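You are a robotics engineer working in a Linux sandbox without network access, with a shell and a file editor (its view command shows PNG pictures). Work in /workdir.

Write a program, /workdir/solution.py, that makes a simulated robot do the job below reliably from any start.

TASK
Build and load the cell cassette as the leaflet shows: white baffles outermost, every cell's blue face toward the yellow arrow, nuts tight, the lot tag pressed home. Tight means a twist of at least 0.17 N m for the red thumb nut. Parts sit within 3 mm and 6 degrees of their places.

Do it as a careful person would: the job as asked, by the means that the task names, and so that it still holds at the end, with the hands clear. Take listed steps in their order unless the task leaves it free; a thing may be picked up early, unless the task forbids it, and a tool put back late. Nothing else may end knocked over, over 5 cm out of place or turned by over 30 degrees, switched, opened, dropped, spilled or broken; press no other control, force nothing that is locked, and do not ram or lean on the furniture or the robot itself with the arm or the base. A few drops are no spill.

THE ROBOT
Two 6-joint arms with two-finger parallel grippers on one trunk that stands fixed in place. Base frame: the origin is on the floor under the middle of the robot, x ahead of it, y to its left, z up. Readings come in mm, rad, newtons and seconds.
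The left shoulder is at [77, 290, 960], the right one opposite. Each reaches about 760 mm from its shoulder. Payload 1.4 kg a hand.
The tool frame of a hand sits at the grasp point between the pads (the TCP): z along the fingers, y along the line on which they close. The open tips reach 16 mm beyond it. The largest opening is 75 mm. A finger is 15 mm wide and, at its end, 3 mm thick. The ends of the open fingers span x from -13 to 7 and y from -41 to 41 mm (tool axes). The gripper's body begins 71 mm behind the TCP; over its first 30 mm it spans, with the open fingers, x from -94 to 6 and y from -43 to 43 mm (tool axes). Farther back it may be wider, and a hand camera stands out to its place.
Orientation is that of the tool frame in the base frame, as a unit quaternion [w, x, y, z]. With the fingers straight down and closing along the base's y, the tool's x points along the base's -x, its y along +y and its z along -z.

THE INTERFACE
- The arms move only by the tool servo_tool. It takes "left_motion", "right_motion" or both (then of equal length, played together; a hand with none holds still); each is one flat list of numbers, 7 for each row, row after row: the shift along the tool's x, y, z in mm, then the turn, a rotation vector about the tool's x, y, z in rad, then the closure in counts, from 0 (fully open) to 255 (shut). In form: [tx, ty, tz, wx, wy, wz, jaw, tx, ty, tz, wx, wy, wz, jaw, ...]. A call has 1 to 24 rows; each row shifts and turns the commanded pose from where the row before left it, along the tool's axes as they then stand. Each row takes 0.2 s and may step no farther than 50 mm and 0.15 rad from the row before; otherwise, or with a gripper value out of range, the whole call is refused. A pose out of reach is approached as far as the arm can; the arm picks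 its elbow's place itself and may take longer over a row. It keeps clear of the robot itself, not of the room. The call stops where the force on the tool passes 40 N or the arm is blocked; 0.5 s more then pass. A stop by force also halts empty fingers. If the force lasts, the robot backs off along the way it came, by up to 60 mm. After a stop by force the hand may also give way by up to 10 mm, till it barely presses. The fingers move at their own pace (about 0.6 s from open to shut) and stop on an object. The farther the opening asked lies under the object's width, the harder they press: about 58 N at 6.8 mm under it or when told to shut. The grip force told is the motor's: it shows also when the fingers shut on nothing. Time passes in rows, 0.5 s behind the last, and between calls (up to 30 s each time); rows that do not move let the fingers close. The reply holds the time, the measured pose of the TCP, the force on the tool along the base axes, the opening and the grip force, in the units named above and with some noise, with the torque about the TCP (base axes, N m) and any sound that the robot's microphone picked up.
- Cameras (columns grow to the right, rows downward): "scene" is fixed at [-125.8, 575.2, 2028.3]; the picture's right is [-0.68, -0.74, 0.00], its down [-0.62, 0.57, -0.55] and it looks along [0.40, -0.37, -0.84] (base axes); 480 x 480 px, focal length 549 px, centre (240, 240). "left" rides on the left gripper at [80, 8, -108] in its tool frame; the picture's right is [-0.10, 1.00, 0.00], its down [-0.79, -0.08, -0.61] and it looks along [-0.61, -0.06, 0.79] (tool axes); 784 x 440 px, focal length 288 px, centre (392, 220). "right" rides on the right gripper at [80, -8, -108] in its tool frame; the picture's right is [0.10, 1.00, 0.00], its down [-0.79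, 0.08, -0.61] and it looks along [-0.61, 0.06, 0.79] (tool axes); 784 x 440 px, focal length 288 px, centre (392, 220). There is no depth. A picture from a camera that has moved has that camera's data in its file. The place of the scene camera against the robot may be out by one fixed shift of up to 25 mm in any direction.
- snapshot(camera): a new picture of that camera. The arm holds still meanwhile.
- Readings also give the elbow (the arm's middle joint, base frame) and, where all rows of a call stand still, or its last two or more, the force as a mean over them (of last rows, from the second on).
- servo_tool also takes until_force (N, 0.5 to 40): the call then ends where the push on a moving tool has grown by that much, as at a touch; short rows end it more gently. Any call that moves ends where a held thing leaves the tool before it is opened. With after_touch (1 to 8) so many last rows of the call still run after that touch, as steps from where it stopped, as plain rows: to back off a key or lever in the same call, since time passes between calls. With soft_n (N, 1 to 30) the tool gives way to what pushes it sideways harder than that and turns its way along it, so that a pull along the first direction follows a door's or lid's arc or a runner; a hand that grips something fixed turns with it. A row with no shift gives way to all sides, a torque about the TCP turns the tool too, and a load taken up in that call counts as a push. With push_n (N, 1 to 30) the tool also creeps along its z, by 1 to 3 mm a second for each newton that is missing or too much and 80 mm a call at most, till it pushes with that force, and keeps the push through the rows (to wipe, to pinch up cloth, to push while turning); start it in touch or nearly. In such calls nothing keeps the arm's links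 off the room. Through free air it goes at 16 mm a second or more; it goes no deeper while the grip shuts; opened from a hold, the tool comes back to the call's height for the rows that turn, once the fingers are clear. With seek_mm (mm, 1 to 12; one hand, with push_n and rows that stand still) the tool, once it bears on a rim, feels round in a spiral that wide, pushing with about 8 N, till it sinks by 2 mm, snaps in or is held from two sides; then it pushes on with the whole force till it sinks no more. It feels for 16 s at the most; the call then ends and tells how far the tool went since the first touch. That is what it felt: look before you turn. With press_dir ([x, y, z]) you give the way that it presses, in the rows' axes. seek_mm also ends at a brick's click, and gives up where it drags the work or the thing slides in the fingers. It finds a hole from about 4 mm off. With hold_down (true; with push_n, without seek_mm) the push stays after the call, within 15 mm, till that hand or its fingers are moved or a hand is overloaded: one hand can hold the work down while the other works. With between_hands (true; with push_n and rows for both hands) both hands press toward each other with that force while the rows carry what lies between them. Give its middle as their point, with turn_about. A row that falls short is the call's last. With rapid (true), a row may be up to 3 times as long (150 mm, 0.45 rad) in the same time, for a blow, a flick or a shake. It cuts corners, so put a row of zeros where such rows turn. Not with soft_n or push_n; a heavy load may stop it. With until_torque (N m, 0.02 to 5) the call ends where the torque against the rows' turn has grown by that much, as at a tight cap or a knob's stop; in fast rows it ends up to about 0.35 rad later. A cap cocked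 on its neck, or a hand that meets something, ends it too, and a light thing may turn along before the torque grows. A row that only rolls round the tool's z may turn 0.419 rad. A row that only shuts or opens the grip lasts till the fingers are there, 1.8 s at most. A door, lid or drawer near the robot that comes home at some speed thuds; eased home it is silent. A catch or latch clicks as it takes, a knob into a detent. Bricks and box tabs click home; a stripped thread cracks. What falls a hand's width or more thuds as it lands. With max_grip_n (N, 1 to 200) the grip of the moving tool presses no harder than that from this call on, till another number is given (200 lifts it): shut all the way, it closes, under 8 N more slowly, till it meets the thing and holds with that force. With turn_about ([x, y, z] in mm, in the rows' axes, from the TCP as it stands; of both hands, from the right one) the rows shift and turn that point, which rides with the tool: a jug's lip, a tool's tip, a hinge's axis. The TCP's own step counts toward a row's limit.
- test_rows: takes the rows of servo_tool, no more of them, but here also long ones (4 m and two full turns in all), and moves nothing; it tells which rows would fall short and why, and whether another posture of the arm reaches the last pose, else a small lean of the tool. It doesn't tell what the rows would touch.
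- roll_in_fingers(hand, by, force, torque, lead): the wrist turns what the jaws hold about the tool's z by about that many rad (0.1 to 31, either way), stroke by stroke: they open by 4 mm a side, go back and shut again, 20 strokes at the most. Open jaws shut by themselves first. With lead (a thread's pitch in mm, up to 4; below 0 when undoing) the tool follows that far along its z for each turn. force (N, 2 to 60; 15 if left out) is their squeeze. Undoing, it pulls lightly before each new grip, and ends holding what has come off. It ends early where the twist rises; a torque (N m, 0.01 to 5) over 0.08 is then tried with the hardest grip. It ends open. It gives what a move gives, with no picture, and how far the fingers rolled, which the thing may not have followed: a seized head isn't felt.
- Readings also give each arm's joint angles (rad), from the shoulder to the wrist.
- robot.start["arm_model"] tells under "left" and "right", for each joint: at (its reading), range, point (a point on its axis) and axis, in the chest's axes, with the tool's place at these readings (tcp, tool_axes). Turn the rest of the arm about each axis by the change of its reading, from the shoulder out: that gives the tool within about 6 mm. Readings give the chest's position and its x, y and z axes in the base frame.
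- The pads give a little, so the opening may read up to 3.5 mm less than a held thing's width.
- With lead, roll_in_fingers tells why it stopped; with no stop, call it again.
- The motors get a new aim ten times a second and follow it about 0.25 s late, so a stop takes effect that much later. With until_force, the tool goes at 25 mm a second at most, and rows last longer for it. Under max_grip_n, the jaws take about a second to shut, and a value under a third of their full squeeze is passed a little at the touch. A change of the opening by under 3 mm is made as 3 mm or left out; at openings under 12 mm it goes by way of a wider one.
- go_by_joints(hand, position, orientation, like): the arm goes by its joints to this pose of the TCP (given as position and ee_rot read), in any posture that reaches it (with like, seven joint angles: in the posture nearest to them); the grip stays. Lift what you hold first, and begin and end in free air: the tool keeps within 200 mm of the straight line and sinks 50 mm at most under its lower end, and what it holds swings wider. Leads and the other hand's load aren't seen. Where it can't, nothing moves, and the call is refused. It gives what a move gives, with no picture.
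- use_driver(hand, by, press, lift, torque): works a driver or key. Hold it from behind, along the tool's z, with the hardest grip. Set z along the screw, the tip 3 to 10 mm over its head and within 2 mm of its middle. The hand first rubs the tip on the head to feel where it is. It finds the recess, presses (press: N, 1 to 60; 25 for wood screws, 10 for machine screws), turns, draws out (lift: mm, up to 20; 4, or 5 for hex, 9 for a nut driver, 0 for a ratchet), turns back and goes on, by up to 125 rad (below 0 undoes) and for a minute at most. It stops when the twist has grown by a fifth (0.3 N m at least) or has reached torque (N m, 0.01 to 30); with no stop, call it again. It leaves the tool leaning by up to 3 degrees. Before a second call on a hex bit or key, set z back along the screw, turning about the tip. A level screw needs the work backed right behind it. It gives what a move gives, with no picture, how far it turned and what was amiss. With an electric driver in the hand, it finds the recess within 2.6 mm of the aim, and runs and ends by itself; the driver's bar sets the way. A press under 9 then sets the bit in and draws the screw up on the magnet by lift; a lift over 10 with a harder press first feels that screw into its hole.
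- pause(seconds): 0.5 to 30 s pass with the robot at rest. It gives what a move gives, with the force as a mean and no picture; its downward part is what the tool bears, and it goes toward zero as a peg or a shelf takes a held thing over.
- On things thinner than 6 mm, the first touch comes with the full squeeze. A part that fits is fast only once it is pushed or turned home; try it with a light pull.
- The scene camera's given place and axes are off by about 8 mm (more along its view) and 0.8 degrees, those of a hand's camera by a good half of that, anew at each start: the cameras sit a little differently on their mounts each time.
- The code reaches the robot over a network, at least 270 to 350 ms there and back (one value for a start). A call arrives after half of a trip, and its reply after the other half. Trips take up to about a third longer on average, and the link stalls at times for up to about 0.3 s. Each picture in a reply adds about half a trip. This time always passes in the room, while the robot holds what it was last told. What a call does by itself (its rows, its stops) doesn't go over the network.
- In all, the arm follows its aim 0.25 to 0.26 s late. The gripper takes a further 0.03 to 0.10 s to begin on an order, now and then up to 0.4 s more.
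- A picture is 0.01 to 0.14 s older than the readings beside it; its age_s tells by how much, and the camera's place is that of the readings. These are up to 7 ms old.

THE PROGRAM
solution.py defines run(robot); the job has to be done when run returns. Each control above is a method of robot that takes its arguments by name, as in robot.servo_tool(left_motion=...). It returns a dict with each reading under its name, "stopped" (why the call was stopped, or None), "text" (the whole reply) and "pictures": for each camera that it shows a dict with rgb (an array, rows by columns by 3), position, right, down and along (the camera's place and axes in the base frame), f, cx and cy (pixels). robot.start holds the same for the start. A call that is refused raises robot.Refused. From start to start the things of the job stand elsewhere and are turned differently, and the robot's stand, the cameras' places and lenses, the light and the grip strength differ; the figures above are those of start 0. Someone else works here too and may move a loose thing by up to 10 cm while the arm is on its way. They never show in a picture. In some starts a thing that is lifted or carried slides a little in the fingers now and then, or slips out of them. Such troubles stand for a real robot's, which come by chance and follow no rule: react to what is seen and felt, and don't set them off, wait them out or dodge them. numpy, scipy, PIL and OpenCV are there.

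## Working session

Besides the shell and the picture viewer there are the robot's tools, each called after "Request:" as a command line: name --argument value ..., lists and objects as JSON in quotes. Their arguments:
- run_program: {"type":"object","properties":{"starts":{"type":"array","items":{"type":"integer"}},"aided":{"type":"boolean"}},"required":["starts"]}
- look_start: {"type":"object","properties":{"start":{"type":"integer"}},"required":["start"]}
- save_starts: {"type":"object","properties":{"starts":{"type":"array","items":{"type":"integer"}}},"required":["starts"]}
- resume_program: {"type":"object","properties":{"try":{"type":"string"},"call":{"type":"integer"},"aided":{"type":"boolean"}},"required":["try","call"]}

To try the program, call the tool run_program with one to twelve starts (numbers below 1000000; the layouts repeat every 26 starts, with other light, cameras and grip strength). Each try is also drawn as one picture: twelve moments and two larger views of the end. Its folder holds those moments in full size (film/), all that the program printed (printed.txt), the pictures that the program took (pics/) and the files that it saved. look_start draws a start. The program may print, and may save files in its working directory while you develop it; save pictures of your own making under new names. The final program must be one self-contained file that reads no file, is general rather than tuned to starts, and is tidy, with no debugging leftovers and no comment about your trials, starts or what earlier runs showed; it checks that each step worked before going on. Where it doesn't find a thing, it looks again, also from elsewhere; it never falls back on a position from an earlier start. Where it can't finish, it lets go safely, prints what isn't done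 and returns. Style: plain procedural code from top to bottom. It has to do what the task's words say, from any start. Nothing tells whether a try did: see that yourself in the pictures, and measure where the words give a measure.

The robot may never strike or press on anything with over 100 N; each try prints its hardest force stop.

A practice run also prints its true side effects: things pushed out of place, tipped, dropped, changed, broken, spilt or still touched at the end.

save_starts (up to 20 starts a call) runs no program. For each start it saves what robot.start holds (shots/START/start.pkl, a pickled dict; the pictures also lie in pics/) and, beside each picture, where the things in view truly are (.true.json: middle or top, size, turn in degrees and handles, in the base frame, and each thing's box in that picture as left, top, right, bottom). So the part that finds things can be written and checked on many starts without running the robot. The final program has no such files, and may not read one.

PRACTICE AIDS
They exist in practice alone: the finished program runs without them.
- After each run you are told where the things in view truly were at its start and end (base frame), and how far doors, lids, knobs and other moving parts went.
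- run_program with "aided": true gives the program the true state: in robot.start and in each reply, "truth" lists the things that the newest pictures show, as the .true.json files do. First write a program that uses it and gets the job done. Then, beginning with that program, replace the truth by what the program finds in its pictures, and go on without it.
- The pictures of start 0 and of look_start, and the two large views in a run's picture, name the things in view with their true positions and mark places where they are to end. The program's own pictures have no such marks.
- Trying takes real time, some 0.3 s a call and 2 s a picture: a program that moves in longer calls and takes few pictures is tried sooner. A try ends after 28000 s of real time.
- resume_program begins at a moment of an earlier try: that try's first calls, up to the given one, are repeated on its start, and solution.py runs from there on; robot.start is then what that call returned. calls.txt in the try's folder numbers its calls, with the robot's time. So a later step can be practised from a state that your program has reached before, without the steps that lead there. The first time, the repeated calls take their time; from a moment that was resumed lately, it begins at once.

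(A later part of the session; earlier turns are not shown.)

```bash
cd /workdir && cat src/40_vision.py src/45_find.py; cat /tmp/t.py
```

```text
# ---------------------------------------------------------------- pictures

def camera_pose(hand, picture):
    u, _, v = np.linalg.svd(np.array([picture["right"], picture["down"], picture["along"]]).T)
    return frame(u @ v, picture["position"] - listed_shift[hand])


def distances(mask):
    return cv2.distanceTransform((~mask).astype(np.uint8), cv2.DIST_L2, 3).clip(0, 1000)


def learn_table_colour(view):
    """The bare table has the commonest of the bright colours in the work area."""
    spots = np.array(list(itertools.product(range(340, 640, 8), range(-480, 480, 8), [TABLE])))
    uv = project(view, carry(inverse(world(view["hand"] + " eye")), spots)).astype(int)
    uv = uv[in_picture(view, uv)]
    pixels = view["image"][uv[:, 1], uv[:, 0]]
    pixels = pixels[pixels[:, 1:].min(1) > 0.6 * np.percentile(pixels[:, 1:].min(1), 95)]
    table_colour[view["hand"]] = np.median(pixels[pixels[:, 2] >= pixels[:, 0]], 0)


def colour_masks(view):
    """Sorts the pixels by their colour against that of the table, in the order of COLOURS."""
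    c = np.log((view["image"] + 8) / (table_colour[view["hand"]] + 8))
    light, warm, green = c.mean(2), c[..., 0] - c[..., 2], c[..., 1] - (c[..., 0] + c[..., 2]) / 2
    bare = (abs(warm) < 0.12) & (abs(green) < 0.07) & (light > -0.6)
    nearby = [cv2.blur(cv2.blur(layer.astype(np.float32), (81, 81)), (81, 81)) for layer in (light * bare, bare)]
    light = light - nearby[0] / (nearby[1] + 0.01)
    neutral = (warm > 0.1) & (warm < 0.75) & (abs(green) < 0.2)
    return [(light < -0.75) | (neutral & (light < -0.08)), neutral & (light > -0.08), (green > 0.2) & (warm < 0.1),
            (warm > 0.65) & (green < -0.17), (warm > 0.9) & (green > 0.2),
            (light < -0.4) & (warm < 0.05) & (green < -0.05), bare, neutral]


def make_view(hand, picture, width):
    """Takes in a picture: the distance of each pixel to edges of eight directions and to each colour."""
    image = cv2.GaussianBlur(picture["rgb"].astype(np.float32), (0, 0), 0.7)
    view = {"hand": hand, "image": image, "width": width, "f": picture["f"], "anchored": False,
            "centre": np.array([picture["cx"], picture["cy"]]) - 0.5,
            "joints": backward(hand, camera_pose(hand, picture) @ inverse(listed_mount[hand]))}
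    stand_at(view)
    if hand not in table_colour:
        learn_table_colour(view)
    view["floor"] = 0.35 * float(table_colour[hand].mean())
    scale = (1 / (cv2.blur(image.mean(2), (5, 5)) + view["floor"]))[..., None] / 4
    gx, gy = cv2.Sobel(image, cv2.CV_32F, 1, 0) * scale, cv2.Sobel(image, cv2.CV_32F, 0, 1) * scale
    view["faint"] = max(0.03, 3 * float(np.median(np.sqrt((gx ** 2 + gy ** 2).sum(2)))))
    edges = cv2.Canny((gx * 4000).astype(np.int16), (gy * 4000).astype(np.int16),
                      2400 * view["faint"], 4000 * view["faint"], L2gradient=True) > 0
    angle = np.arctan2(2 * (gx * gy).sum(2), (gx ** 2 - gy ** 2).sum(2))[edges]
    maps = []
    for k in range(8):
        alike = edges.copy()
        alike[edges] = abs(wrap(angle - k * math.pi / 4)) < 0.75
        maps.append(distances(alike))
    view["maps"] = np.array(maps + [distances(mask) for mask in colour_masks(view)])
    return view


def stand_at(view):
    """Puts the arm where it took the picture. Its unmodelled error fades as the posture changes."""
    hand = view["hand"]
    kept = math.exp(-norm(view["joints"] - seen_from.get(hand, 9)) / 0.6)
    part = place_in_state[hand]
    state["cov"][part, :] *= kept
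    state["cov"][:, part] *= kept
    local[hand] = twist(untwist(local[hand]) * kept)
    loosen(hand, ARM_MISFIT * math.sqrt(1.02 - kept ** 2))
    seen_from[hand] = view["joints"]
    set_joints(hand, view["joints"])
    set_opening(hand, view["width"])


def project(view, points):
    return points[..., :2] / np.maximum(points[..., 2:], 5) * view["f"] + view["centre"]


def tangents(points, along):
    t = along[..., :2] * points[..., 2:] - points[..., :2] * along[..., 2:]
    return t / (norm(t)[..., None] + 1e-9)


def in_picture(view, uv, border=4):
    height, width = view["image"].shape[:2]
    return (uv[..., 0] > border) & (uv[..., 0] < width - border - 1) & (uv[..., 1] > border) \
        & (uv[..., 1] < height - border - 1)


def behind(body, points, eye, margin):
    """Which points a model hides from the eye, all in the model's frame."""
    hidden = np.zeros(len(points), bool)
    with np.errstate(divide="ignore", invalid="ignore"):
        ends = (np.array([body["low"] - 2, body["high"] + 2])[:, None] - points) / (eye - points)
        near = np.flatnonzero(np.maximum(ends.min(0).max(1), 0) < np.minimum(ends.max(0).min(1), 1))
        points = points[near]
        for planes in body["planes"] if len(near) else ():
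            rate = planes[:, :3] @ (eye - points).T
            t = (margin - planes[:, 3:] - planes[:, :3] @ points.T) / rate
            hidden[near] |= np.where(rate < 0, t, 0).max(0).clip(0) < np.where(rate >= 0, t, 1).min(0).clip(None, 1)
    return hidden


def unhidden(name, points, eye, blockers):
    """The indices of those points of a thing that none of the blockers hides from the point eye."""
    k, pose = np.arange(len(points)), world(name)
    for other in blockers:
        if len(k):
            back = inverse(world(other))
            k = k[~behind(shape[other], carry(back @ pose, points[k]), carry(back, eye), -0.05 if other == name else 0.7)]
    return k


def exposed(name, eye, blockers, view=None):
    """The edge samples of a thing that show from the point eye, and the colour probes beside them."""
    m, pose = shape[name], world(name)
    rays = carry(inverse(pose), eye) - m["at"]
    facing = (m["normals"] * rays[:, None]).sum(2) / norm(rays)[:, None]
    k = np.flatnonzero(np.where(m["smooth"], facing.prod(1) < 0, facing.max(1) > 0))
    if view:
        points = carry(inverse(world(view["hand"] + " eye")) @ pose, m["at"][k])
        k = k[(points[:, 2] > 15) & in_picture(view, project(view, points))]
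    k = k[unhidden(name, m["at"][k], eye, blockers)]
    painted = (m["paint"][k] >= 0) & (facing[k] > 0.33)
    probes = m["probes"][k][painted]
    shown = unhidden(name, probes, eye, blockers)
    return {"at": m["at"][k], "along": m["along"][k], "probes": probes[shown], "paint": m["paint"][k][painted][shown]}


def visible(view, name):
    return exposed(name, world(view["hand"] + " eye")[:3, 3], shape, view)


def closeness(view, sample, rots, ats, blur, ignored=None):
    """For many poses in the camera's frame: how near the samples fall to fitting edges and colours."""
    rots = rots.transpose(0, 2, 1).astype(np.float32)
    points = sample["at"].astype(np.float32) @ rots + ats[:, None].astype(np.float32)
    t = tangents(points, sample["along"].astype(np.float32) @ rots)
    direction = np.round(np.arctan2(t[..., 0], -t[..., 1]) * 8 / math.pi).astype(int) % 8
    probes = sample["probes"].astype(np.float32) @ rots + ats[:, None].astype(np.float32)
    scores = []
    for where, layer in ((points, direction), (probes, 8 + sample["paint"])):
        if where.shape[1]:
            uv = project(view, where).round().astype(int)
            usable = in_picture(view, uv, 0)
            u, v = uv[..., 0] * usable, uv[..., 1] * usable
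            if ignored is not None:
                usable &= ~ignored[v, u]
            scores.append(np.where(usable, 1 / (1 + (view["maps"][layer, v, u] / blur) ** 2), 0.3).mean(1))
    return np.mean(scores, 0)


def thinned(sample, count):
    edge = rng.permutation(len(sample["at"]))[:count]
    probe = rng.permutation(len(sample["paint"]))[:count // 2]
    return {key: values[edge if key in ("at", "along") else probe] for key, values in sample.items()}


def gathered(pose, samples):
    """The samples of several things in one frame."""
    parts = []
    for name, s in samples.items():
        m = inverse(pose) @ world(name)
        parts.append((carry(m, s["at"]), s["along"] @ m[:3, :3].T, carry(m, s["probes"]), s["paint"]))
    return dict(zip(("at", "along", "probes", "paint"), map(np.concatenate, zip(*parts))))


def search(view, sample, seen, cov):
    """The twist within the uncertainty cov that lays the samples best onto the picture."""
    values, vectors = np.linalg.eigh(cov)
    root = vectors * np.sqrt(values.clip(0))
    sample = thinned(sample, 240)
    start = project(view, carry(seen, sample["at"]))
    reach = math.sqrt(sum(np.median(norm(project(view, carry(seen @ twist(c), sample["at"])) - start)) ** 2
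                          for c in root.T))
    count = int(min(1200, 100 + 50 * reach))
    best, size = np.zeros((1, 6)), 1.2
    while size * reach > 0.7:
        draws = np.r_[best, best[rng.integers(len(best), size=count)] + size * rng.normal(size=(count, 6))]
        steps = draws @ root.T
        score = closeness(view, sample, seen[:3, :3] @ Rotation.from_rotvec(steps[:, 3:]).as_matrix(),
                          carry(seen, steps[:, :3]), max(1.5, 0.3 * size * reach)) - 0.003 * (draws ** 2).sum(1)
        best = draws[np.argsort(-score)[:count // 16]]
        size *= 0.65
    return root @ best[0]


def edge_offsets(view, uv, t, reach):
    """Looks across each projected edge for the nearest good step in the picture: offset, strength and contrast.

    Blur moves a step toward its darker side by about a pixel times the contrast; that is taken off.
    """
    n = np.c_[-t[:, 1], t[:, 0]]
    s = np.arange(-2 * reach - 1.5, 2 * reach + 1.6, 0.5)
    strip = 0
    for aside in (-1.2, 0, 1.2):
        at = ((uv + aside * t)[:, None] + s[:, None] * n[:, None]).astype(np.float32)
        strip = strip + cv2.remap(view["image"], at, None, cv2.INTER_LINEAR, borderMode=cv2.BORDER_REPLICATE) / 3
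    rise = norm(strip[:, 4:] - strip[:, :-4])
    strength = rise[:, 1:-1] / (strip[:, 3:-3].mean(2) + view["floor"]) / view["faint"]
    peak = (rise[:, 1:-1] > rise[:, :-2]) & (rise[:, 1:-1] >= rise[:, 2:]) & (strength > 0.8)
    merit = peak * np.sqrt(strength) * np.exp(-0.5 * (s[3:-3] / reach) ** 2)
    i, j = np.arange(len(uv)), merit.argmax(1)
    a, b, c = rise[i, j], rise[i, j + 1], rise[i, j + 2]
    before, after = strip[i, j].mean(1), strip[i, j + 6].mean(1)
    contrast = (before - after) / (before + after + 10)
    return s[j + 3] + 0.25 * (a - c) / np.minimum(a - 2 * b + c, -1e-6) - contrast, strength[i, j] * peak[i, j], contrast


def evidence(view, sample, seen, reach):
    """What the edges say about a thing's pose: information matrix, pull, and how well they agree.

    The edges of the worst of the three directions count for half of that, so that a shift along a
    long thing shows. Blur lets a thing look a little larger or smaller, so its size tells its
    distance only roughly.
    """
    points, along = carry(seen, sample["at"]), sample["along"] @ seen[:3, :3].T
    uv, t = project(view, points), tangents(points, along)
    length = norm(project(view, points + along) - uv)
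    offset, strength, contrast = edge_offsets(view, uv, t, reach)
    n = np.c_[-t[:, 1], t[:, 0]]
    pull = np.c_[n, -(n * points[:, :2]).sum(1) / points[:, 2]] * view["f"] / points[:, 2:] @ seen[:3, :3]
    jac = np.c_[pull, np.cross(sample["at"], pull)]
    weight = np.minimum(length / 12, 1) * np.minimum(strength / 3, 1) / (1 + (offset / (0.6 * reach)) ** 2) ** 2 / 0.3
    met, axis = length * ((strength > 0) & (abs(offset) < 1.1)), abs(sample["along"]).argmax(1)
    agree = (met.sum() / length.sum() + ((np.bincount(axis, met) + 13) / (np.bincount(axis, length) + 15)).min()) / 2
    swell = (n * (uv - uv.mean(0))).sum(1) / (norm(uv - uv.mean(0)).mean() + 1)
    jac = np.c_[jac, 0.25 * swell, 0.4 * contrast]
    info, pull = jac.T @ (jac * weight[:, None]), jac.T @ (weight * offset)
    gain = info[:6, 6:] @ np.linalg.inv(info[6:, 6:] + np.eye(2))
    return info[:6, :6] - gain @ info[6:, :6], pull[:6] - gain @ pull[6:], agree, length.sum()


def fit(view, names):
    """Fits things that move together, the first leading, and updates the state.

    Returns for each: the share of its edges that are met, that of its colours, and its edges' length.
    """
    hand = view["hand"]
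    eye = hand + " eye"
    result = {name: (0.0, 0.0, 0.0) for name in names}
    sample = gathered(world(names[0]), {name: visible(view, name) for name in names})
    if len(sample["at"]) < 8:
        return result
    cov = state["cov"]
    a = sensitivity(names[0], eye, arm_jacobians())
    doubt = a @ cov @ a.T + np.diag(spread(0.05, 0.01) ** 2)
    moved = cov @ a.T @ np.linalg.solve(doubt, search(view, sample, inverse(world(eye)) @ world(names[0]), doubt))
    nudge(moved)
    for i, reach in enumerate((3.0, 2.2, 1.6, 1.2, 1.2)):
        if i in (0, 3):
            samples = {name: s for name in names for s in [visible(view, name)] if len(s["at"]) > 3}
            arms = arm_jacobians()
            slopes = {name: sensitivity(name, eye, arms) for name in samples}
        info, pull = np.zeros_like(cov), np.zeros(len(cov))
        for name, s in samples.items():
            seen = inverse(world(eye)) @ world(name)
            h, g, agree, length = evidence(view, s, seen, reach)
            info += slopes[name].T @ h @ slopes[name]
            pull += slopes[name].T @ g
            uv = project(view, carry(seen, s["probes"])).round().astype(int)
            k = in_picture(view, uv, 0)
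            shaded = np.where(s["paint"][k] == COLOURS.index("white"), COLOURS.index("grey"), s["paint"][k])
            coloured = (view["maps"][8 + shaded, uv[k, 1], uv[k, 0]] < 1.2).mean() if k.sum() > 3 else agree
            result[name] = (agree, coloured, length)
        used = np.flatnonzero(info.any(0))
        info = info[np.ix_(used, used)]
        gain = cov[:, used] @ np.linalg.inv(np.eye(len(used)) + info @ cov[np.ix_(used, used)])
        step = gain @ (pull[used] + info @ moved[used]) - moved
        nudge(step)
        moved += step
    cov = cov - gain @ info @ cov[used]
    state["cov"] = (cov + cov.T) / 2
    return result


# ---------------------------------------------------------------- finding things on the table

def resting(name, rotation):
    """The pose in which a kind of part lies over the origin of a level top, turned like this."""
    points = carry(rotation, np.concatenate(MODELS[name]["solids"]))
    return shift(*-(points.min(0) + points.max(0))[:2] / 2, -points[:, 2].min()) @ rotation


RESTS = {name: [resting(name, turn(axis, angle * DEG)) for angle in angles] for name, axis, angles in (
    ("tag", Y, (90, 180)), ("nut", Y, (0, 40, 90, 180)), ("comb", X, (0, 90, -90, 180)), ("bar", X, (0, 90)),
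    ("end plate", Y, (0, 90, -90)), ("cell", Y, (0, 90, -90)), ("baffle", Y, (0, 90, -90)))}
ROUND = ("tag", "nut")
PLATES = [f"cell {k}" for k in range(1, 8)] + ["baffle 1", "baffle 2"]
CONTENTS = {"rack": {name: shift(PITCH * (k - 4), 0, 8) for k, name in enumerate(PLATES)},
            "stand": {"end plate 1": shift(-27, 0, 8), "end plate 2": shift(27, 0, 8)}}
THINGS = ["base", "rack", "stand", "comb 1", "comb 2", "bar", "nut 1", "nut 2", "tag", "block"]
IN_SLOT = spread((0.3, 1.5, 0.2), (0.1, 0.7, 0.3))
IN_GRIP = spread((1.0, 0.15, 1.0), (0.4, 1.0, 0.4))
SLIP = spread((1.5, 0.25, 1.5), (0.7, 2.3, 0.7))
astray, fallen = set(), set()


def rating(result):
    """The agreement of edges and colours over several things, and the length of their edges in pixels."""
    edges, colours, length = np.array(list(result.values())).T
    return (0.6 * edges + 0.4 * colours) @ length / (length.sum() + 1e-6), length.sum()


def unsettle(view, name, doubt):
    """Allows for a thing having moved in the ways that are open to it, and the camera until it is anchored."""
    if parent[name] is None:
        loosen_on_table(name, 3 * doubt, 1.5 * doubt)
        loosen(view["hand"], spread(2, 0.4) * min(doubt, 3) * (not view["anchored"]))
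    elif parent[name] in HANDS:
        loosen(name, SLIP * doubt, world(parent[name]))
    else:
        loosen(name, spread(1.2, 1.0) * doubt)


def count_teeth(view, name):
    """A comb's edges fit almost as well one tooth off, so the colours round its ends decide."""
    camera, others = world(view["hand"] + " eye"), set(shape) - {name}
    spots = np.array([(x, -4, 7) for x in range(-147, 148, 2)], float)
    spots = spots[unhidden(name, spots, camera[:3, 3], others)]
    uv = project(view, carry(inverse(camera) @ world(name), spots)).round().astype(int)
    spots, (u, v) = spots[in_picture(view, uv)], uv[in_picture(view, uv)].T
    teal, bare = (view["maps"][8 + COLOURS.index(colour), v, u] == 0 for colour in ("teal", "table"))
    teal &= ~taken_pixels(view, set(shape) - {other for other in others if kind(other) == "comb"})[v, u]
    eye, wrong = carry(inverse(world(name)), camera[:3, 3]), {}
    for step in (0, -PITCH, PITCH):
        covered = behind(shape[name], spots - (step, 0, 0), eye - (step, 0, 0), 0.0)
        wrong[step] = (covered & bare).sum() + (teal & ~covered).sum() + 4 * bool(step)
    note("  tooth", name, list(wrong.values()))
    local[name] = local[name] @ shift(min(wrong, key=wrong.get))


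def confirm(view, name):
    """Fits a thing with what it holds, looking farther off while the fit is poor, and keeps a good result.

    A farther fit must be clearly better. Returns whether the thing is there, or None if too little of it shows.
    """
    start, needed, best = remember(), 0.0, None
    for doubt in (0, 1, 4):
        unsettle(view, name, doubt)
        quality, length = rating(fit(view, with_contents(name)))
        note("  fit", name, doubt, quality, length) if length else 0
        weight = 120 if parent[name] in HANDS else length
        if quality > 0.68 + 0.02 * doubt and length > 25 and weight * (quality - 0.5) > needed:
            needed, best = weight * (quality - 0.47) + 6, remember()
        restore(start)
        if length <= 25 and not doubt:
            return None
        if best and quality > 0.85:
            break
    if best:
        restore(best)
        view["anchored"] |= parent[name] is None and length > 200
        if kind(name) == "comb" and parent[name] != "base":
            count_teeth(view, name)
    return bool(best)


def taken_pixels(view, but):
    """The part of the picture that known things and the hands take up."""
    mask = np.zeros(view["image"].shape[:2], np.uint8)
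    for name in set(shape) - set(but):
        for solid in shape[name]["solids"]:
            points = carry(inverse(world(view["hand"] + " eye")) @ world(name), solid)
            if points[:, 2].min() > 5:
                cv2.fillConvexPoly(mask, cv2.convexHull(project(view, points).round().astype(np.int32)), 1)
    return cv2.dilate(mask, np.ones((3, 3))) > 0


def table_points(view, uv, height):
    """Where the rays through these pixels meet the level planes at these heights."""
    camera = world(view["hand"] + " eye")
    rays = np.c_[(uv - view["centre"]) / view["f"], np.ones(len(uv))] @ camera[:3, :3].T
    return camera[:3, 3] + rays * ((height - camera[2, 3]) / np.minimum(rays[:, 2], -1e-3))[:, None]


def known_edges(view, but):
    """The part of the picture that the hands and the edges of known things take up."""
    mask = np.zeros(view["image"].shape[:2], np.uint8)
    for name in set(shape) - {but} - astray:
        sample, seen = visible(view, name), inverse(world(view["hand"] + " eye")) @ world(name)
        ends = [project(view, carry(seen, sample["at"] + k * sample["along"])) for k in (-0.5, 0.5)]
        cv2.polylines(mask, list(np.stack(ends, 1).round().astype(np.int32)), False, 1, 3)
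    return (mask > 0) | taken_pixels(view, set(shape) - set(family(view["hand"])))


def likely_poses(view, sample, taken, near, within, loose):
    """The few poses near a place in which the samples best explain the free pixels.

    They stand on the table, or if loose, they may also be higher and tilted.
    """
    back, rots, ats = inverse(world(view["hand"] + " eye")), [], []
    sample, count = thinned(sample, 160), 20000 if loose else 3000
    for colour in np.unique(sample["paint"]):
        pixels = np.argwhere((view["maps"][8 + colour] == 0) & ~taken)[:, ::-1]
        at = table_points(view, pixels, TABLE + sample["at"][:, 2].mean() + 35 * loose)
        pixels = pixels[(at[:, 0] > 150) & (at[:, 0] < 800) & (abs(at[:, 1]) < 750) & (norm(at[:, :2] - near) < within + 130)]
        if len(pixels) > 5:
            rot = Rotation.from_rotvec(np.outer(rng.uniform(-math.pi, math.pi, count), UP)) \
                * Rotation.from_rotvec(rng.normal(size=(count, 3)) * rng.uniform(0, 0.7 * loose, (count, 1)))
            probes = rot.apply(rng.choice(sample["probes"][sample["paint"] == colour], count))
            rots.append(rot.as_matrix())
            z = TABLE + loose * (rng.uniform(-30, 80, count).clip(0) - (rots[-1][:, 2] @ sample["at"].T).min(1).clip(None, 0))
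            ats.append(table_points(view, rng.choice(pixels, count), z + probes[:, 2]) - probes)
    if not rots:
        return []
    rots, ats = np.concatenate(rots), np.concatenate(ats)
    radius = norm(sample["at"][:, :2]).max()
    size = max(0.06 * radius, 2.5) * (1 + loose)
    for count in (80, 60) * loose + (40, 24, 12, 8, 5):
        score, best = closeness(view, sample, back[:3, :3] @ rots, carry(back, ats), max(1.5, 0.6 * size), taken), []
        while len(best) < count and score.max() > 0:
            best.append(k := score.argmax())
            score[norm(ats - ats[k]) + 0.7 * radius * norm(rots - rots[k], (1, 2)) < 6 + 0.08 * radius] = 0
        poses = [frame(rots[k], ats[k]) for k in best]
        steps = rng.normal(size=(len(best), 60, 6)) * size * (1, 1, loose, loose / radius, loose / radius, 1 / radius)
        steps[:, 0] = 0
        rots = Rotation.from_rotvec(steps[..., 3:].reshape(-1, 3)).as_matrix() @ np.repeat(rots[best], 60, 0)
        ats = (ats[best, None] + steps[..., :3]).reshape(-1, 3)
        size *= 0.65
    return poses + [pose @ turn(Z, math.pi) for pose in poses[:2]]


def depth_in_others(name):
    """How deep a thing is believed to be in the table or in other things."""
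    points = carry(world(name), shape[name]["skin"])
    depths = [TABLE - points[:, 2].min()]
    for other in set(shape) - {name} - astray:
        near, boxes = carry(inverse(world(other)), points)[:, None], shape[other]["boxes"]
        depths.append(np.minimum(near - boxes[:, 0], boxes[:, 1] - near).min(-1).max())
    return max(depths)


def stands_free(view, name):
    """The share of bare table among the free pixels just round a thing."""
    outline = taken_pixels(view, set(shape) - set(family(name))).astype(np.uint8)
    ring = (cv2.dilate(outline, np.ones((9, 9))) > cv2.dilate(outline, np.ones((5, 5)))) & ~taken_pixels(view, ())
    return (view["maps"][8 + COLOURS.index("table")][ring] < 1.2).mean() if ring.any() else 0.0


def right_way_up(name):
    """Of the poses in which a part looks the same, takes the one that its grasps are made for."""
    up = world(name)[2]
    if kind(name) in ROUND:
        relabel(name, turn(Z, math.atan2(-up[1], -up[0])))
    elif kind(name) in ("cell", "baffle", "bar") and up[2] < 0:
        relabel(name, shift(z=shape[name]["high"][2]) @ turn(X, math.pi))


def find(view, name, within=np.inf):
    """Searches the picture for a thing on the table, with what it holds, this far from where it was.

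    A part that has fallen may lie on any side, and also on top of other things.
    """
    known, memory, holder = name in shape, remember(), parent.get(name)
    if not known:
        add(name, None, np.eye(4))
        for part, pose in CONTENTS.get(name, {}).items():
            add(part, name, pose, IN_SLOT)
    names, before, facing = with_contents(name), world(name)[:2, 3], world(name)[:3, 0] * known
    rests = RESTS[kind(name)] if name in fallen or name == "tag" else [np.eye(4)]
    parent[name] = None
    fresh, best, arms = remember(), (0.0, None), arm_jacobians()
    for loose in (False, True)[:1 + (name in fallen)]:
        restore(fresh)
        local[name] = shift(z=-5000)
        taken = known_edges(view, name) if loose else taken_pixels(view, names)
        for rest in rests:
            restore(fresh)
            local[name] = rest
            sample = gathered(np.eye(4), {n: exposed(n, (0, 0, 1e6), names) for n in names})
            sample["paint"][sample["paint"] == COLOURS.index("grey")] = COLOURS.index("white")
            for pose in likely_poses(view, sample, taken, before, within, loose):
                if norm(before - pose[:2, 3]) > within:
                    continue
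                restore(fresh)
                put(name, None, pose @ rest, spread(5, 6) * loose)
                tie(name, view["hand"] + " eye", arms)
                loosen_on_table(name, 4, 250 / norm(sample["at"][:, :2]).max())
                quality, length = rating(fit(view, names))
                distance = norm(world(name)[:3, 3] - world(view["hand"] + " eye")[:3, 3])
                share = length / norm(sample["along"]).sum() * distance / view["f"]
                free = 0.7 * (depth_in_others(name) < 4) if loose else stands_free(view, name)
                note("find", name, loose, world(name)[:3, 3], quality, share, free)
                score = quality + 0.3 * free + 0.01 * world(name)[:3, 0] @ facing
                if quality > 0.8 and share > 0.45 and free > 0.65 and score > best[0]:
                    best = score, remember()
    if best[1]:
        restore(best[1])
        right_way_up(name)
    elif known:
        parent[name] = holder
        restore(memory)
    else:
        restore(fresh)
        for n in names:
            del shape[n]
    return bool(best[1])


def with_contents(name):
    return [name] + [n for n in family(name) if n != name]


def take_in(view):
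    """Sets the camera by the known things in its picture, the clearest first. Returns what was confirmed."""
    roots = [name for name in shape if parent[name] is None]
    eye = world(view["hand"] + " eye")[:3, 3]
    roots.sort(key=lambda name: -len(visible(view, name)["at"]) / norm(world(name)[:3, 3] - eye))
    return {name: confirm(view, name) for name in roots}


def white_feet(view):
    """Where something white that is no part seems to stand on the table, as the leaflet does."""
    white = (view["maps"][8 + COLOURS.index("white")] == 0) & ~taken_pixels(view, ())
    white = cv2.morphologyEx(white.astype(np.uint8), cv2.MORPH_OPEN, np.ones((5, 5))) > 0
    feet = table_points(view, np.argwhere(white & (view["maps"][8 + COLOURS.index("table")] < 4))[:, ::-1], TABLE)
    return feet[(feet[:, 0] > 560) & (feet[:, 0] < 900) & (abs(feet[:, 1]) < 450), :2]


def count_blue(view):
    """For both faces of the plate in each slot of the rack: how many spots look blue, and how many show."""
    tally, camera = np.zeros((9, 2, 2)), world(view["hand"] + " eye")
    eye = carry(inverse(world("rack")), camera[:3, 3])
    for slot, (face, k) in itertools.product(range(9), enumerate((-1, 1))):
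        spots = np.array(list(itertools.product([PITCH * (slot - 4) + 4.5 * k], range(-54, 55, 9), range(30, 67, 4))))
        if (eye - spots[0])[0] * k > 0.2 * norm(eye - spots[0]):
            spots = spots[unhidden("rack", spots, camera[:3, 3], shape)]
            uv = project(view, carry(inverse(camera) @ world("rack"), spots)).round().astype(int)
            u, v = uv[in_picture(view, uv)].T
            tally[slot, face] = (view["maps"][8 + COLOURS.index("blue"), v, u] < 1.2).sum(), len(u)
    return tally


def sort_plates(tally):
    """The seven plates with a blue face are the cells. Returns whether the colours were clear."""
    blue = tally[..., 0] / (tally[..., 1] + 5)
    order = np.argsort(-blue.max(1))
    note("blue", blue.T.ravel())
    for name, slot in zip(PLATES, order):
        put(name, "rack", shift(PITCH * (slot - 4), 0, 8) @ turn(Z, math.pi * blue[slot].argmax()), IN_SLOT)
    return blue[order[6]].max() > 2 * blue[order[7]].max() + 0.1
exec(open('/workdir/dev/st.py').read())
VERB=0
ims=[]
for call in (1234,1236,1238,1242):
    v=st('028_start5',call); fallen.add('cell 7'); take_in(v); t=time.time(); VERB=call==1234
    ok=find(v,'cell 7'); VERB=0
    print(call,ok,round(time.time()-t,1),world('cell 7')[:3].round(2).tolist(),middle('cell 7'))
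    ims.append(overlay(v,v['rgb'],['cell 7'],1))
sheet(ims,'v/a.png',2)
```

```bash
cd /workdir && cat src/50_motion.py src/55_survey.py
```

```text
# ---------------------------------------------------------------- moving the arms

PLAY = np.array([5.5, 13, 6, 6, 8, 6]) / 1000
DROOP_LIMIT = np.array([30, 50, 80, 60, 40, 40]) / 1000
STIFFNESS = np.array([80, 80, 80, 10, 10, 10]) * 1000.0
aim, meant, taut, droop, closure, opening, held = {}, {}, {}, {}, {}, {}, {}
heard = []


def read_pose(reply, hand):
    w, x, y, z = reply[hand + "_ee_rot"]
    return frame(Rotation.from_quat([x, y, z, w]).as_matrix(), reply[hand + "_position"])


def read(reply):
    state["reply"] = reply
    heard.extend(line for line in reply["text"].splitlines() if line.startswith("heard"))
    for hand in HANDS:
        set_joints(hand, backward(hand, read_pose(reply, hand)))
        opening[hand] = reply[hand + "_grip_width"]
        set_opening(hand, opening[hand])


def lose_aim(hand):
    """Takes the commanded pose to be where the hand is, as after a stop."""
    aim[hand], meant[hand] = forward(hand, joints[hand]), joints[hand]
    taut[hand], droop[hand] = np.zeros(6), np.zeros(6)


def stride(a, b):
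    """The length of a step between two poses, a turn counting as an arc of 300 mm radius."""
    step = untwist(inverse(a) @ b)
    return max(norm(step[:3]), 300 * norm(step[3:]))


def between(a, b, count):
    """Poses on the straight way from a to b, ending with b."""
    step = untwist(inverse(a) @ b)
    return [a @ twist(step * (k + 1) / count) for k in range(count)]


def send(robot, hand, poses, **options):
    """Plays commanded poses. Raises LookupError if the hand meets something or loses what it holds."""
    rows = []
    for goal in poses:
        for pose in between(aim[hand], goal, int(stride(aim[hand], goal) / 44) + 1):
            rows += untwist(inverse(aim[hand]) @ pose).tolist() + [closure[hand]]
            aim[hand] = pose
    for first in range(0, len(rows), 24 * 7):
        read(robot.servo_tool(**{hand + "_motion": rows[first:first + 24 * 7]}, **options))
        short = "out of reach" in state["reply"]["text"] and stride(aim[hand], forward(hand, joints[hand])) > 25
        if short or state["reply"]["stopped"]:
            lose_aim(hand)
            raise LookupError(state["reply"]["stopped"] or "out of reach")


def rest(robot, hand):
    send(robot, hand, [aim[hand]])


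def densified(way, step=0.03):
    pieces = [np.linspace(a, b, int(abs(b - a).max() / step) + 2)[1:] for a, b in zip(way, way[1:])]
    return np.concatenate([way[:1]] + pieces)


def led(hand, q):
    """The pose to command for these joints: each is led by its friction play, the way it moves."""
    moves = (q - meant[hand]) * taut[hand] > 0
    moves |= abs(q - meant[hand]) > 0.002
    taut[hand], meant[hand] = np.where(moves, np.sign(q - meant[hand]), taut[hand]), np.where(moves, q, meant[hand])
    return forward(hand, meant[hand] + taut[hand] * PLAY + droop[hand])


def joints_in_reach(hand, tool):
    """The joints for one or many poses of the TCP. Raises LookupError if the arm cannot take them all."""
    q = joints_for(hand, np.array(tool))
    if leeway(q).min() < min(-0.06, leeway(meant[hand]) - 0.01):
        raise LookupError("out of reach")
    return q


def follow(robot, hand, path, pace=26.0):
    """Moves a hand along a joint path, easing in and out, at most pace mm a row."""
    way = densified(np.array([meant[hand], *path]))
    tools = [forward(hand, q) for q in way]
    steps = [stride(a, b) for a, b in zip(tools, tools[1:])]
    length = np.cumsum(np.r_[0, np.maximum(steps, 200 * abs(np.diff(way, axis=0)).max(1)) + 1e-9])
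    progress = np.cumsum([0.4] + [1] * math.ceil(length[-1] / pace) + [0.4])
    rows = [np.interp(progress / progress[-1] * length[-1], length, column) for column in way.T]
    send(robot, hand, [led(hand, q) for q in np.transpose(rows)])


def straight(hand, start, end):
    """The joint path that takes the TCP along a straight line between two true poses."""
    return list(joints_in_reach(hand, between(start, end, int(stride(start, end) / 10) + 1)))


def slide(robot, hand, pose, pace=10.0):
    follow(robot, hand, straight(hand, true_tool(hand, meant[hand]) @ local[hand], pose), pace)


def learn_droop(hand, share=1.0):
    """What the joints miss in free air is made up for in the next move. Returns what is too large for that."""
    miss = untwist(inverse(forward(hand, joints[hand])) @ forward(hand, meant[hand]))
    miss[3:] -= miss[3:].clip(-0.002, 0.002) / 2
    wanted = droop[hand] + share * (backward(hand, forward(hand, joints[hand]) @ twist(miss)) - joints[hand])
    droop[hand] = wanted.clip(-DROOP_LIMIT, DROOP_LIMIT)
    return wanted - droop[hand]


def arrive(robot, hand, pose, within=0.5, tries=4):
    """Comes to a pose from a short run-up above it, so that friction acts on each joint as before.

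    This is repeated until the readings say that the TCP is there.
    """
    end = joints_in_reach(hand, pose)
    run_up = end - joints_for(hand, shift(z=8) @ pose)
    run_up = np.where(run_up < 0, -1, 1) * abs(run_up).clip(0.012, 0.04)
    for _ in range(tries):
        back = [led(hand, q) for q in np.linspace(meant[hand], end - run_up, 3)[1:]]
        send(robot, hand, back + [led(hand, end - run_up * k) for k in (1, 0.7, 0.4, 0.15, 0, 0)])
        learn_droop(hand, 0.6)
        miss = untwist(inverse(world(hand)) @ pose)
        note("arrive", hand, miss * (1, 1, 1, 1e3, 1e3, 1e3))
        if norm(miss[:3]) < within and norm(miss[3:]) < within / 150 + 0.003:
            return


def wind_up(hand, force, torque):
    """By how much the soft joints must be led for the TCP to exert this force and torque (N mm)."""
    tool = true_tool(hand, joints[hand])
    slopes = [untwist(inverse(tool) @ true_tool(hand, joints[hand] + e)) / 1e-4 for e in np.eye(6) * 1e-4]
    return slopes @ (np.array([force, torque]) @ tool[:3, :3]).ravel() / STIFFNESS


def bear(robot, hand, force=(0, 0, 0), torque=(0, 0, 0)):
    """Lets the hand exert a force and torque where it stands; with neither, it goes slack.

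    If much of the force is missing afterwards, the robot has let go of the command.
    """
    lead = wind_up(hand, force, torque)
    share = 0.36 / max(0.36, abs(lead).max())
    follow(robot, hand, [joints[hand] + share * lead], 10)
    rest(robot, hand)
    if norm(state["reply"][hand + "_ft_force"]) < share * norm(force) - 13:
        lose_aim(hand)
        raise LookupError("the arm gave way")


def counts(width):
    return float(np.clip(255 * (1 - width / 75), 0, 255))


def set_jaws(robot, hand, width, **options):
    closure[hand] = counts(width)
    send(robot, hand, [aim[hand]] * 2, **options)


# ---------------------------------------------------------------- keeping clear

CHEST = np.array([[(-200, -490, 775), (175, 490, 865)], [(-20, 225, 850), (140, 375, 1060)],
                  [(-20, -375, 850), (140, -225, 1060)]], float)


def obstacle(pose, boxes):
    return inverse(pose), boxes, boxes.min((0, 1)) - 25, boxes.max((0, 1)) + 25


def obstacles(hand, ignored=()):
    """All that a hand must not run into: the things, the robot's chest and the leaflet."""
    room = [obstacle(world(name), shape[name]["boxes"]) for name in shape
            if hand not in lineage(name) and name not in ignored]
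    return room + state["leaflet"] + [obstacle(np.eye(4), CHEST)]


def hand_points(hand, width, parts):
    """Points on these parts of a hand at this opening, in the tool's frame."""
    set_opening(hand, width)
    points = [carry(inverse(world(hand)) @ world(name), shape[name]["skin"]) for name in parts]
    set_opening(hand, opening[hand])
    return np.concatenate(points)


def gap(points, room):
    """The least distance of the points from the table and the obstacles, up to 25 mm."""
    least = min(25.0, points[:, 2].min() - TABLE)
    mean = (points.min(0) + points.max(0)) / 2
    radius = norm(points.max(0) - mean)
    for back, boxes, low, high in room:
        centre = carry(back, mean)
        if norm(centre - centre.clip(low, high)) < radius:
            near = carry(back, points)
            near = near[((near > low) & (near < high)).all(1), None]
            if len(near):
                least = min(least, norm(near - near.clip(boxes[:, 0], boxes[:, 1])).min())
    return least


def route(hand, end):
    """The shortest of some arched joint paths that keeps clear of the room, else the clearest."""
    start, room = joints[hand], obstacles(hand)
    points = hand_points(hand, opening[hand], family(hand))
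    ends = [true_tool(hand, q) for q in (start, end)]
    gaps = [gap(carry(pose, points), room) for pose in ends]
    best = -np.inf, None
    for rise, fold in ((0, 0), (0.08, 0), (0.16, 0), (0.1, 0.4), (0.27, 0), (0.22, 0.4), (0.4, 0.2), (0.3, 0.8)):
        arch = np.array([0, -rise - fold * 0.55, fold, rise - fold * 0.45, 0, 0])
        way = [(q + arch).clip(np.minimum(LOWEST, q), np.maximum(HIGHEST, q)) for q in (start, end)] + [end]
        spare = 0.0
        for q in densified(np.array([start] + way), 0.05):
            pose = true_tool(hand, q)
            needed = min([18.0] + [g - 2 + 0.2 * norm(pose[:3, 3] - e[:3, 3]) for g, e in zip(gaps, ends)])
            spare = min(spare, gap(carry(pose, points), room) - needed)
            if spare <= best[0]:
                break
        if spare > best[0]:
            best = spare, way
        if spare == 0:
            break
    if best[0] < 0:
        note("tight route", hand, best[0])
    return best[1]


def elbow_room(hand, q):
    """How far, seen from above, an arm at these joints stays from the other arm."""
    lines = []
    for arm, at in ((hand, q), (OTHER[hand], joints[OTHER[hand]])):
        wrist, *ends = carry(forward(arm, at), [(-44, 0, -166), (0, 0, 0), (70, 0, -110)])[:, :2]
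        lines.append(np.r_[np.linspace((60, 300 * SIDE[arm]), wrist, 10), ends])
    return norm(lines[0][:, None] - lines[1]).min()


def mirrored(hand, x, y, z, azimuth, lean):
    return tool_at(x, y * SIDE[hand], z, azimuth * SIDE[hand] * DEG, lean * DEG)


def park(robot, hand):
    """Takes a hand out to its own side, unless it is there."""
    pose = mirrored(hand, 330, 460, 970, 0, 5)
    if stride(world(hand), pose) > 60:
        follow(robot, hand, route(hand, joints_for(hand, pose)))


def needs_room(hand, end):
    """Whether the other arm is in the way of a move to these joints."""
    return min(elbow_room(hand, q) for q in np.linspace(joints[hand], end, 8)) < 170


def travel(robot, hand, pose):
    """Takes a hand to a pose in free air; an empty other hand makes way. A large miss there is put down to the aim."""
    end = joints_in_reach(hand, pose)
    if needs_room(hand, end) and OTHER[hand] not in held:
        park(robot, OTHER[hand])
    follow(robot, hand, route(hand, end))
    aim[hand] = forward(hand, backward(hand, aim[hand]) - learn_droop(hand))


# ---------------------------------------------------------------- looking round

LOOKOUTS = [(270, 90, 980, -10, 5), (450, 180, 980, -5, 25), (300, 340, 990, 0, 5), (400, 480, 980, -10, 20)]


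def picture(robot, hand):
    """A picture of a hand's camera, taken again if the arm was still moving, with the hand and its opening."""
    for _ in range(3):
        shot = robot.snapshot(camera=hand)["pictures"][hand]
        if stride(camera_pose(hand, shot) @ inverse(listed_mount[hand]), forward(hand, joints[hand])) < 3:
            break
        note("RETAKE", stride(camera_pose(hand, shot) @ inverse(listed_mount[hand]), forward(hand, joints[hand])))
        rest(robot, hand)
    return hand, shot, opening[hand]


def near_lookout(hand, lookout, scatter):
    poses = [mirrored(hand, *lookout + d * scatter) for d in rng.uniform(-1, 1, (20, 5)) * (30, 70, 15, 25, 8)]
    return next((pose for pose in poses if leeway(joints_for(hand, pose)) > 0), mirrored(hand, *lookout))


def fit_fingers(view):
    """Finds a camera's mount from the open fingers in its picture: the best of several fits."""
    start, results = remember(), []
    for _ in range(4):
        restore(start)
        results.append((rating(fit(view, [view["hand"] + " finger a", view["hand"] + " finger b"]))[0], remember()))
    restore(max(results, key=lambda result: result[0])[1])
    note("fingers", view["hand"], [round(float(r[0]), 2) for r in results])


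def wake(robot):
    """Sets up both arms and their cameras."""
    for hand in HANDS:
        tool, first = read_pose(robot.start, hand), robot.start["pictures"][hand]
        listed_shift[hand] = first["position"] - carry(tool, (80, 8 * SIDE[hand], -108))
        listed_mount[hand] = inverse(tool) @ camera_pose(hand, first)
        add_hand(hand)
    read(robot.start)
    for hand in HANDS:
        lose_aim(hand)
        closure[hand] = 0.0
        fit_fingers(make_view(hand, robot.start["pictures"][hand], opening[hand]))


def find_missing(view):
    take_in(view)
    for name in THINGS:
        if name not in shape and (name == "base" or "base" in shape):
            find(view, name)


def place_leaflet(feet):
    """The leaflet as obstacles: it leans back from the longest straight row of its feet."""
    strips = [feet[abs(feet[:, 1] - y) < 10] for y in range(-440, 441, 20)]
    row = np.array([np.median(strip, 0) @ (1, 1j) for strip in strips if len(strip) > 12])
    rows = [row[abs(((row - a) * abs(b - a) / (b - a)).imag) < 5] for a, b in itertools.combinations(row, 2)]
    if not rows:
        return []
    a, *_, b = max(rows, key=len)
    return [obstacle(on_table(a.real, a.imag, np.angle(b - a) - math.pi / 2) @ turn(Y, 0.2),
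                     np.array([[(-3, -20, 0), (120, abs(b - a) + 20, 400)]]))]


def review(shots):
    """Fits the pictures once more, now that the errors of the arms are roughly known."""
    recentre()
    feet, tally = [np.zeros((0, 2))], np.zeros((9, 2, 2))
    for shot in shots:
        view = make_view(*shot)
        if any(take_in(view).values()):
            feet.append(white_feet(view))
            tally += count_blue(view)
        trace(view, "review")
    read(state["reply"])
    state["leaflet"] = place_leaflet(np.concatenate(feet))
    return sort_plates(tally)


def level(name, pose):
    """The level frame on the table under a thing, whose x runs along its longest side."""
    sides = pose[:2, :3] * (shape[name]["high"] - shape[name]["low"])
    return on_table(*pose[:2, 3], math.atan2(*sides[::-1, norm(sides, 0).argmax()]))


def footprint(name, poses, margin=0.0):
    """The four corners of the patch of table that a thing covers, with all it holds, at one or many like poses."""
    first = poses.reshape(-1, 4, 4)[0]
    rest = inverse(level(name, first)) @ first
    points = np.concatenate([carry(rest @ inverse(world(name)) @ world(part), np.concatenate(shape[part]["solids"]))
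                             for part in family(name)])
    (x0, y0, _), (x1, y1, _) = points.min(0) - margin, points.max(0) + margin
    corners = np.array([(x0, y0, 0, 1), (x1, y0, 0, 1), (x1, y1, 0, 1), (x0, y1, 0, 1)])
    return np.swapaxes(poses @ inverse(rest) @ corners.T, -1, -2)[..., :2]


def survey(robot):
    """Looks over the table with both hands, and again from other places while something is missing.

    The patch that the things span, and a hand's width at its sides, is noted as safe table.
    """
    shots = []
    for attempt, hand in itertools.product(range(4), HANDS):
        park(robot, OTHER[hand])
        set_jaws(robot, hand, 0)
        for lookout in LOOKOUTS:
            travel(robot, hand, near_lookout(hand, lookout, attempt > 0))
            shots.append(picture(robot, hand))
            find_missing(make_view(*shots[-1]))
            if len(shots) >= 2 * len(LOOKOUTS) and all(name in shape for name in THINGS) and review(shots):
                corners = np.concatenate([footprint(name, world(name)) for name in THINGS])
                state["table"], state["rack"] = (corners.min(0) - (0, 80), corners.max(0) + (0, 80)), world("rack")
                return
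    raise RuntimeError("not found: " + (", ".join(name for name in THINGS if name not in shape) or "seven blue faces"))
```

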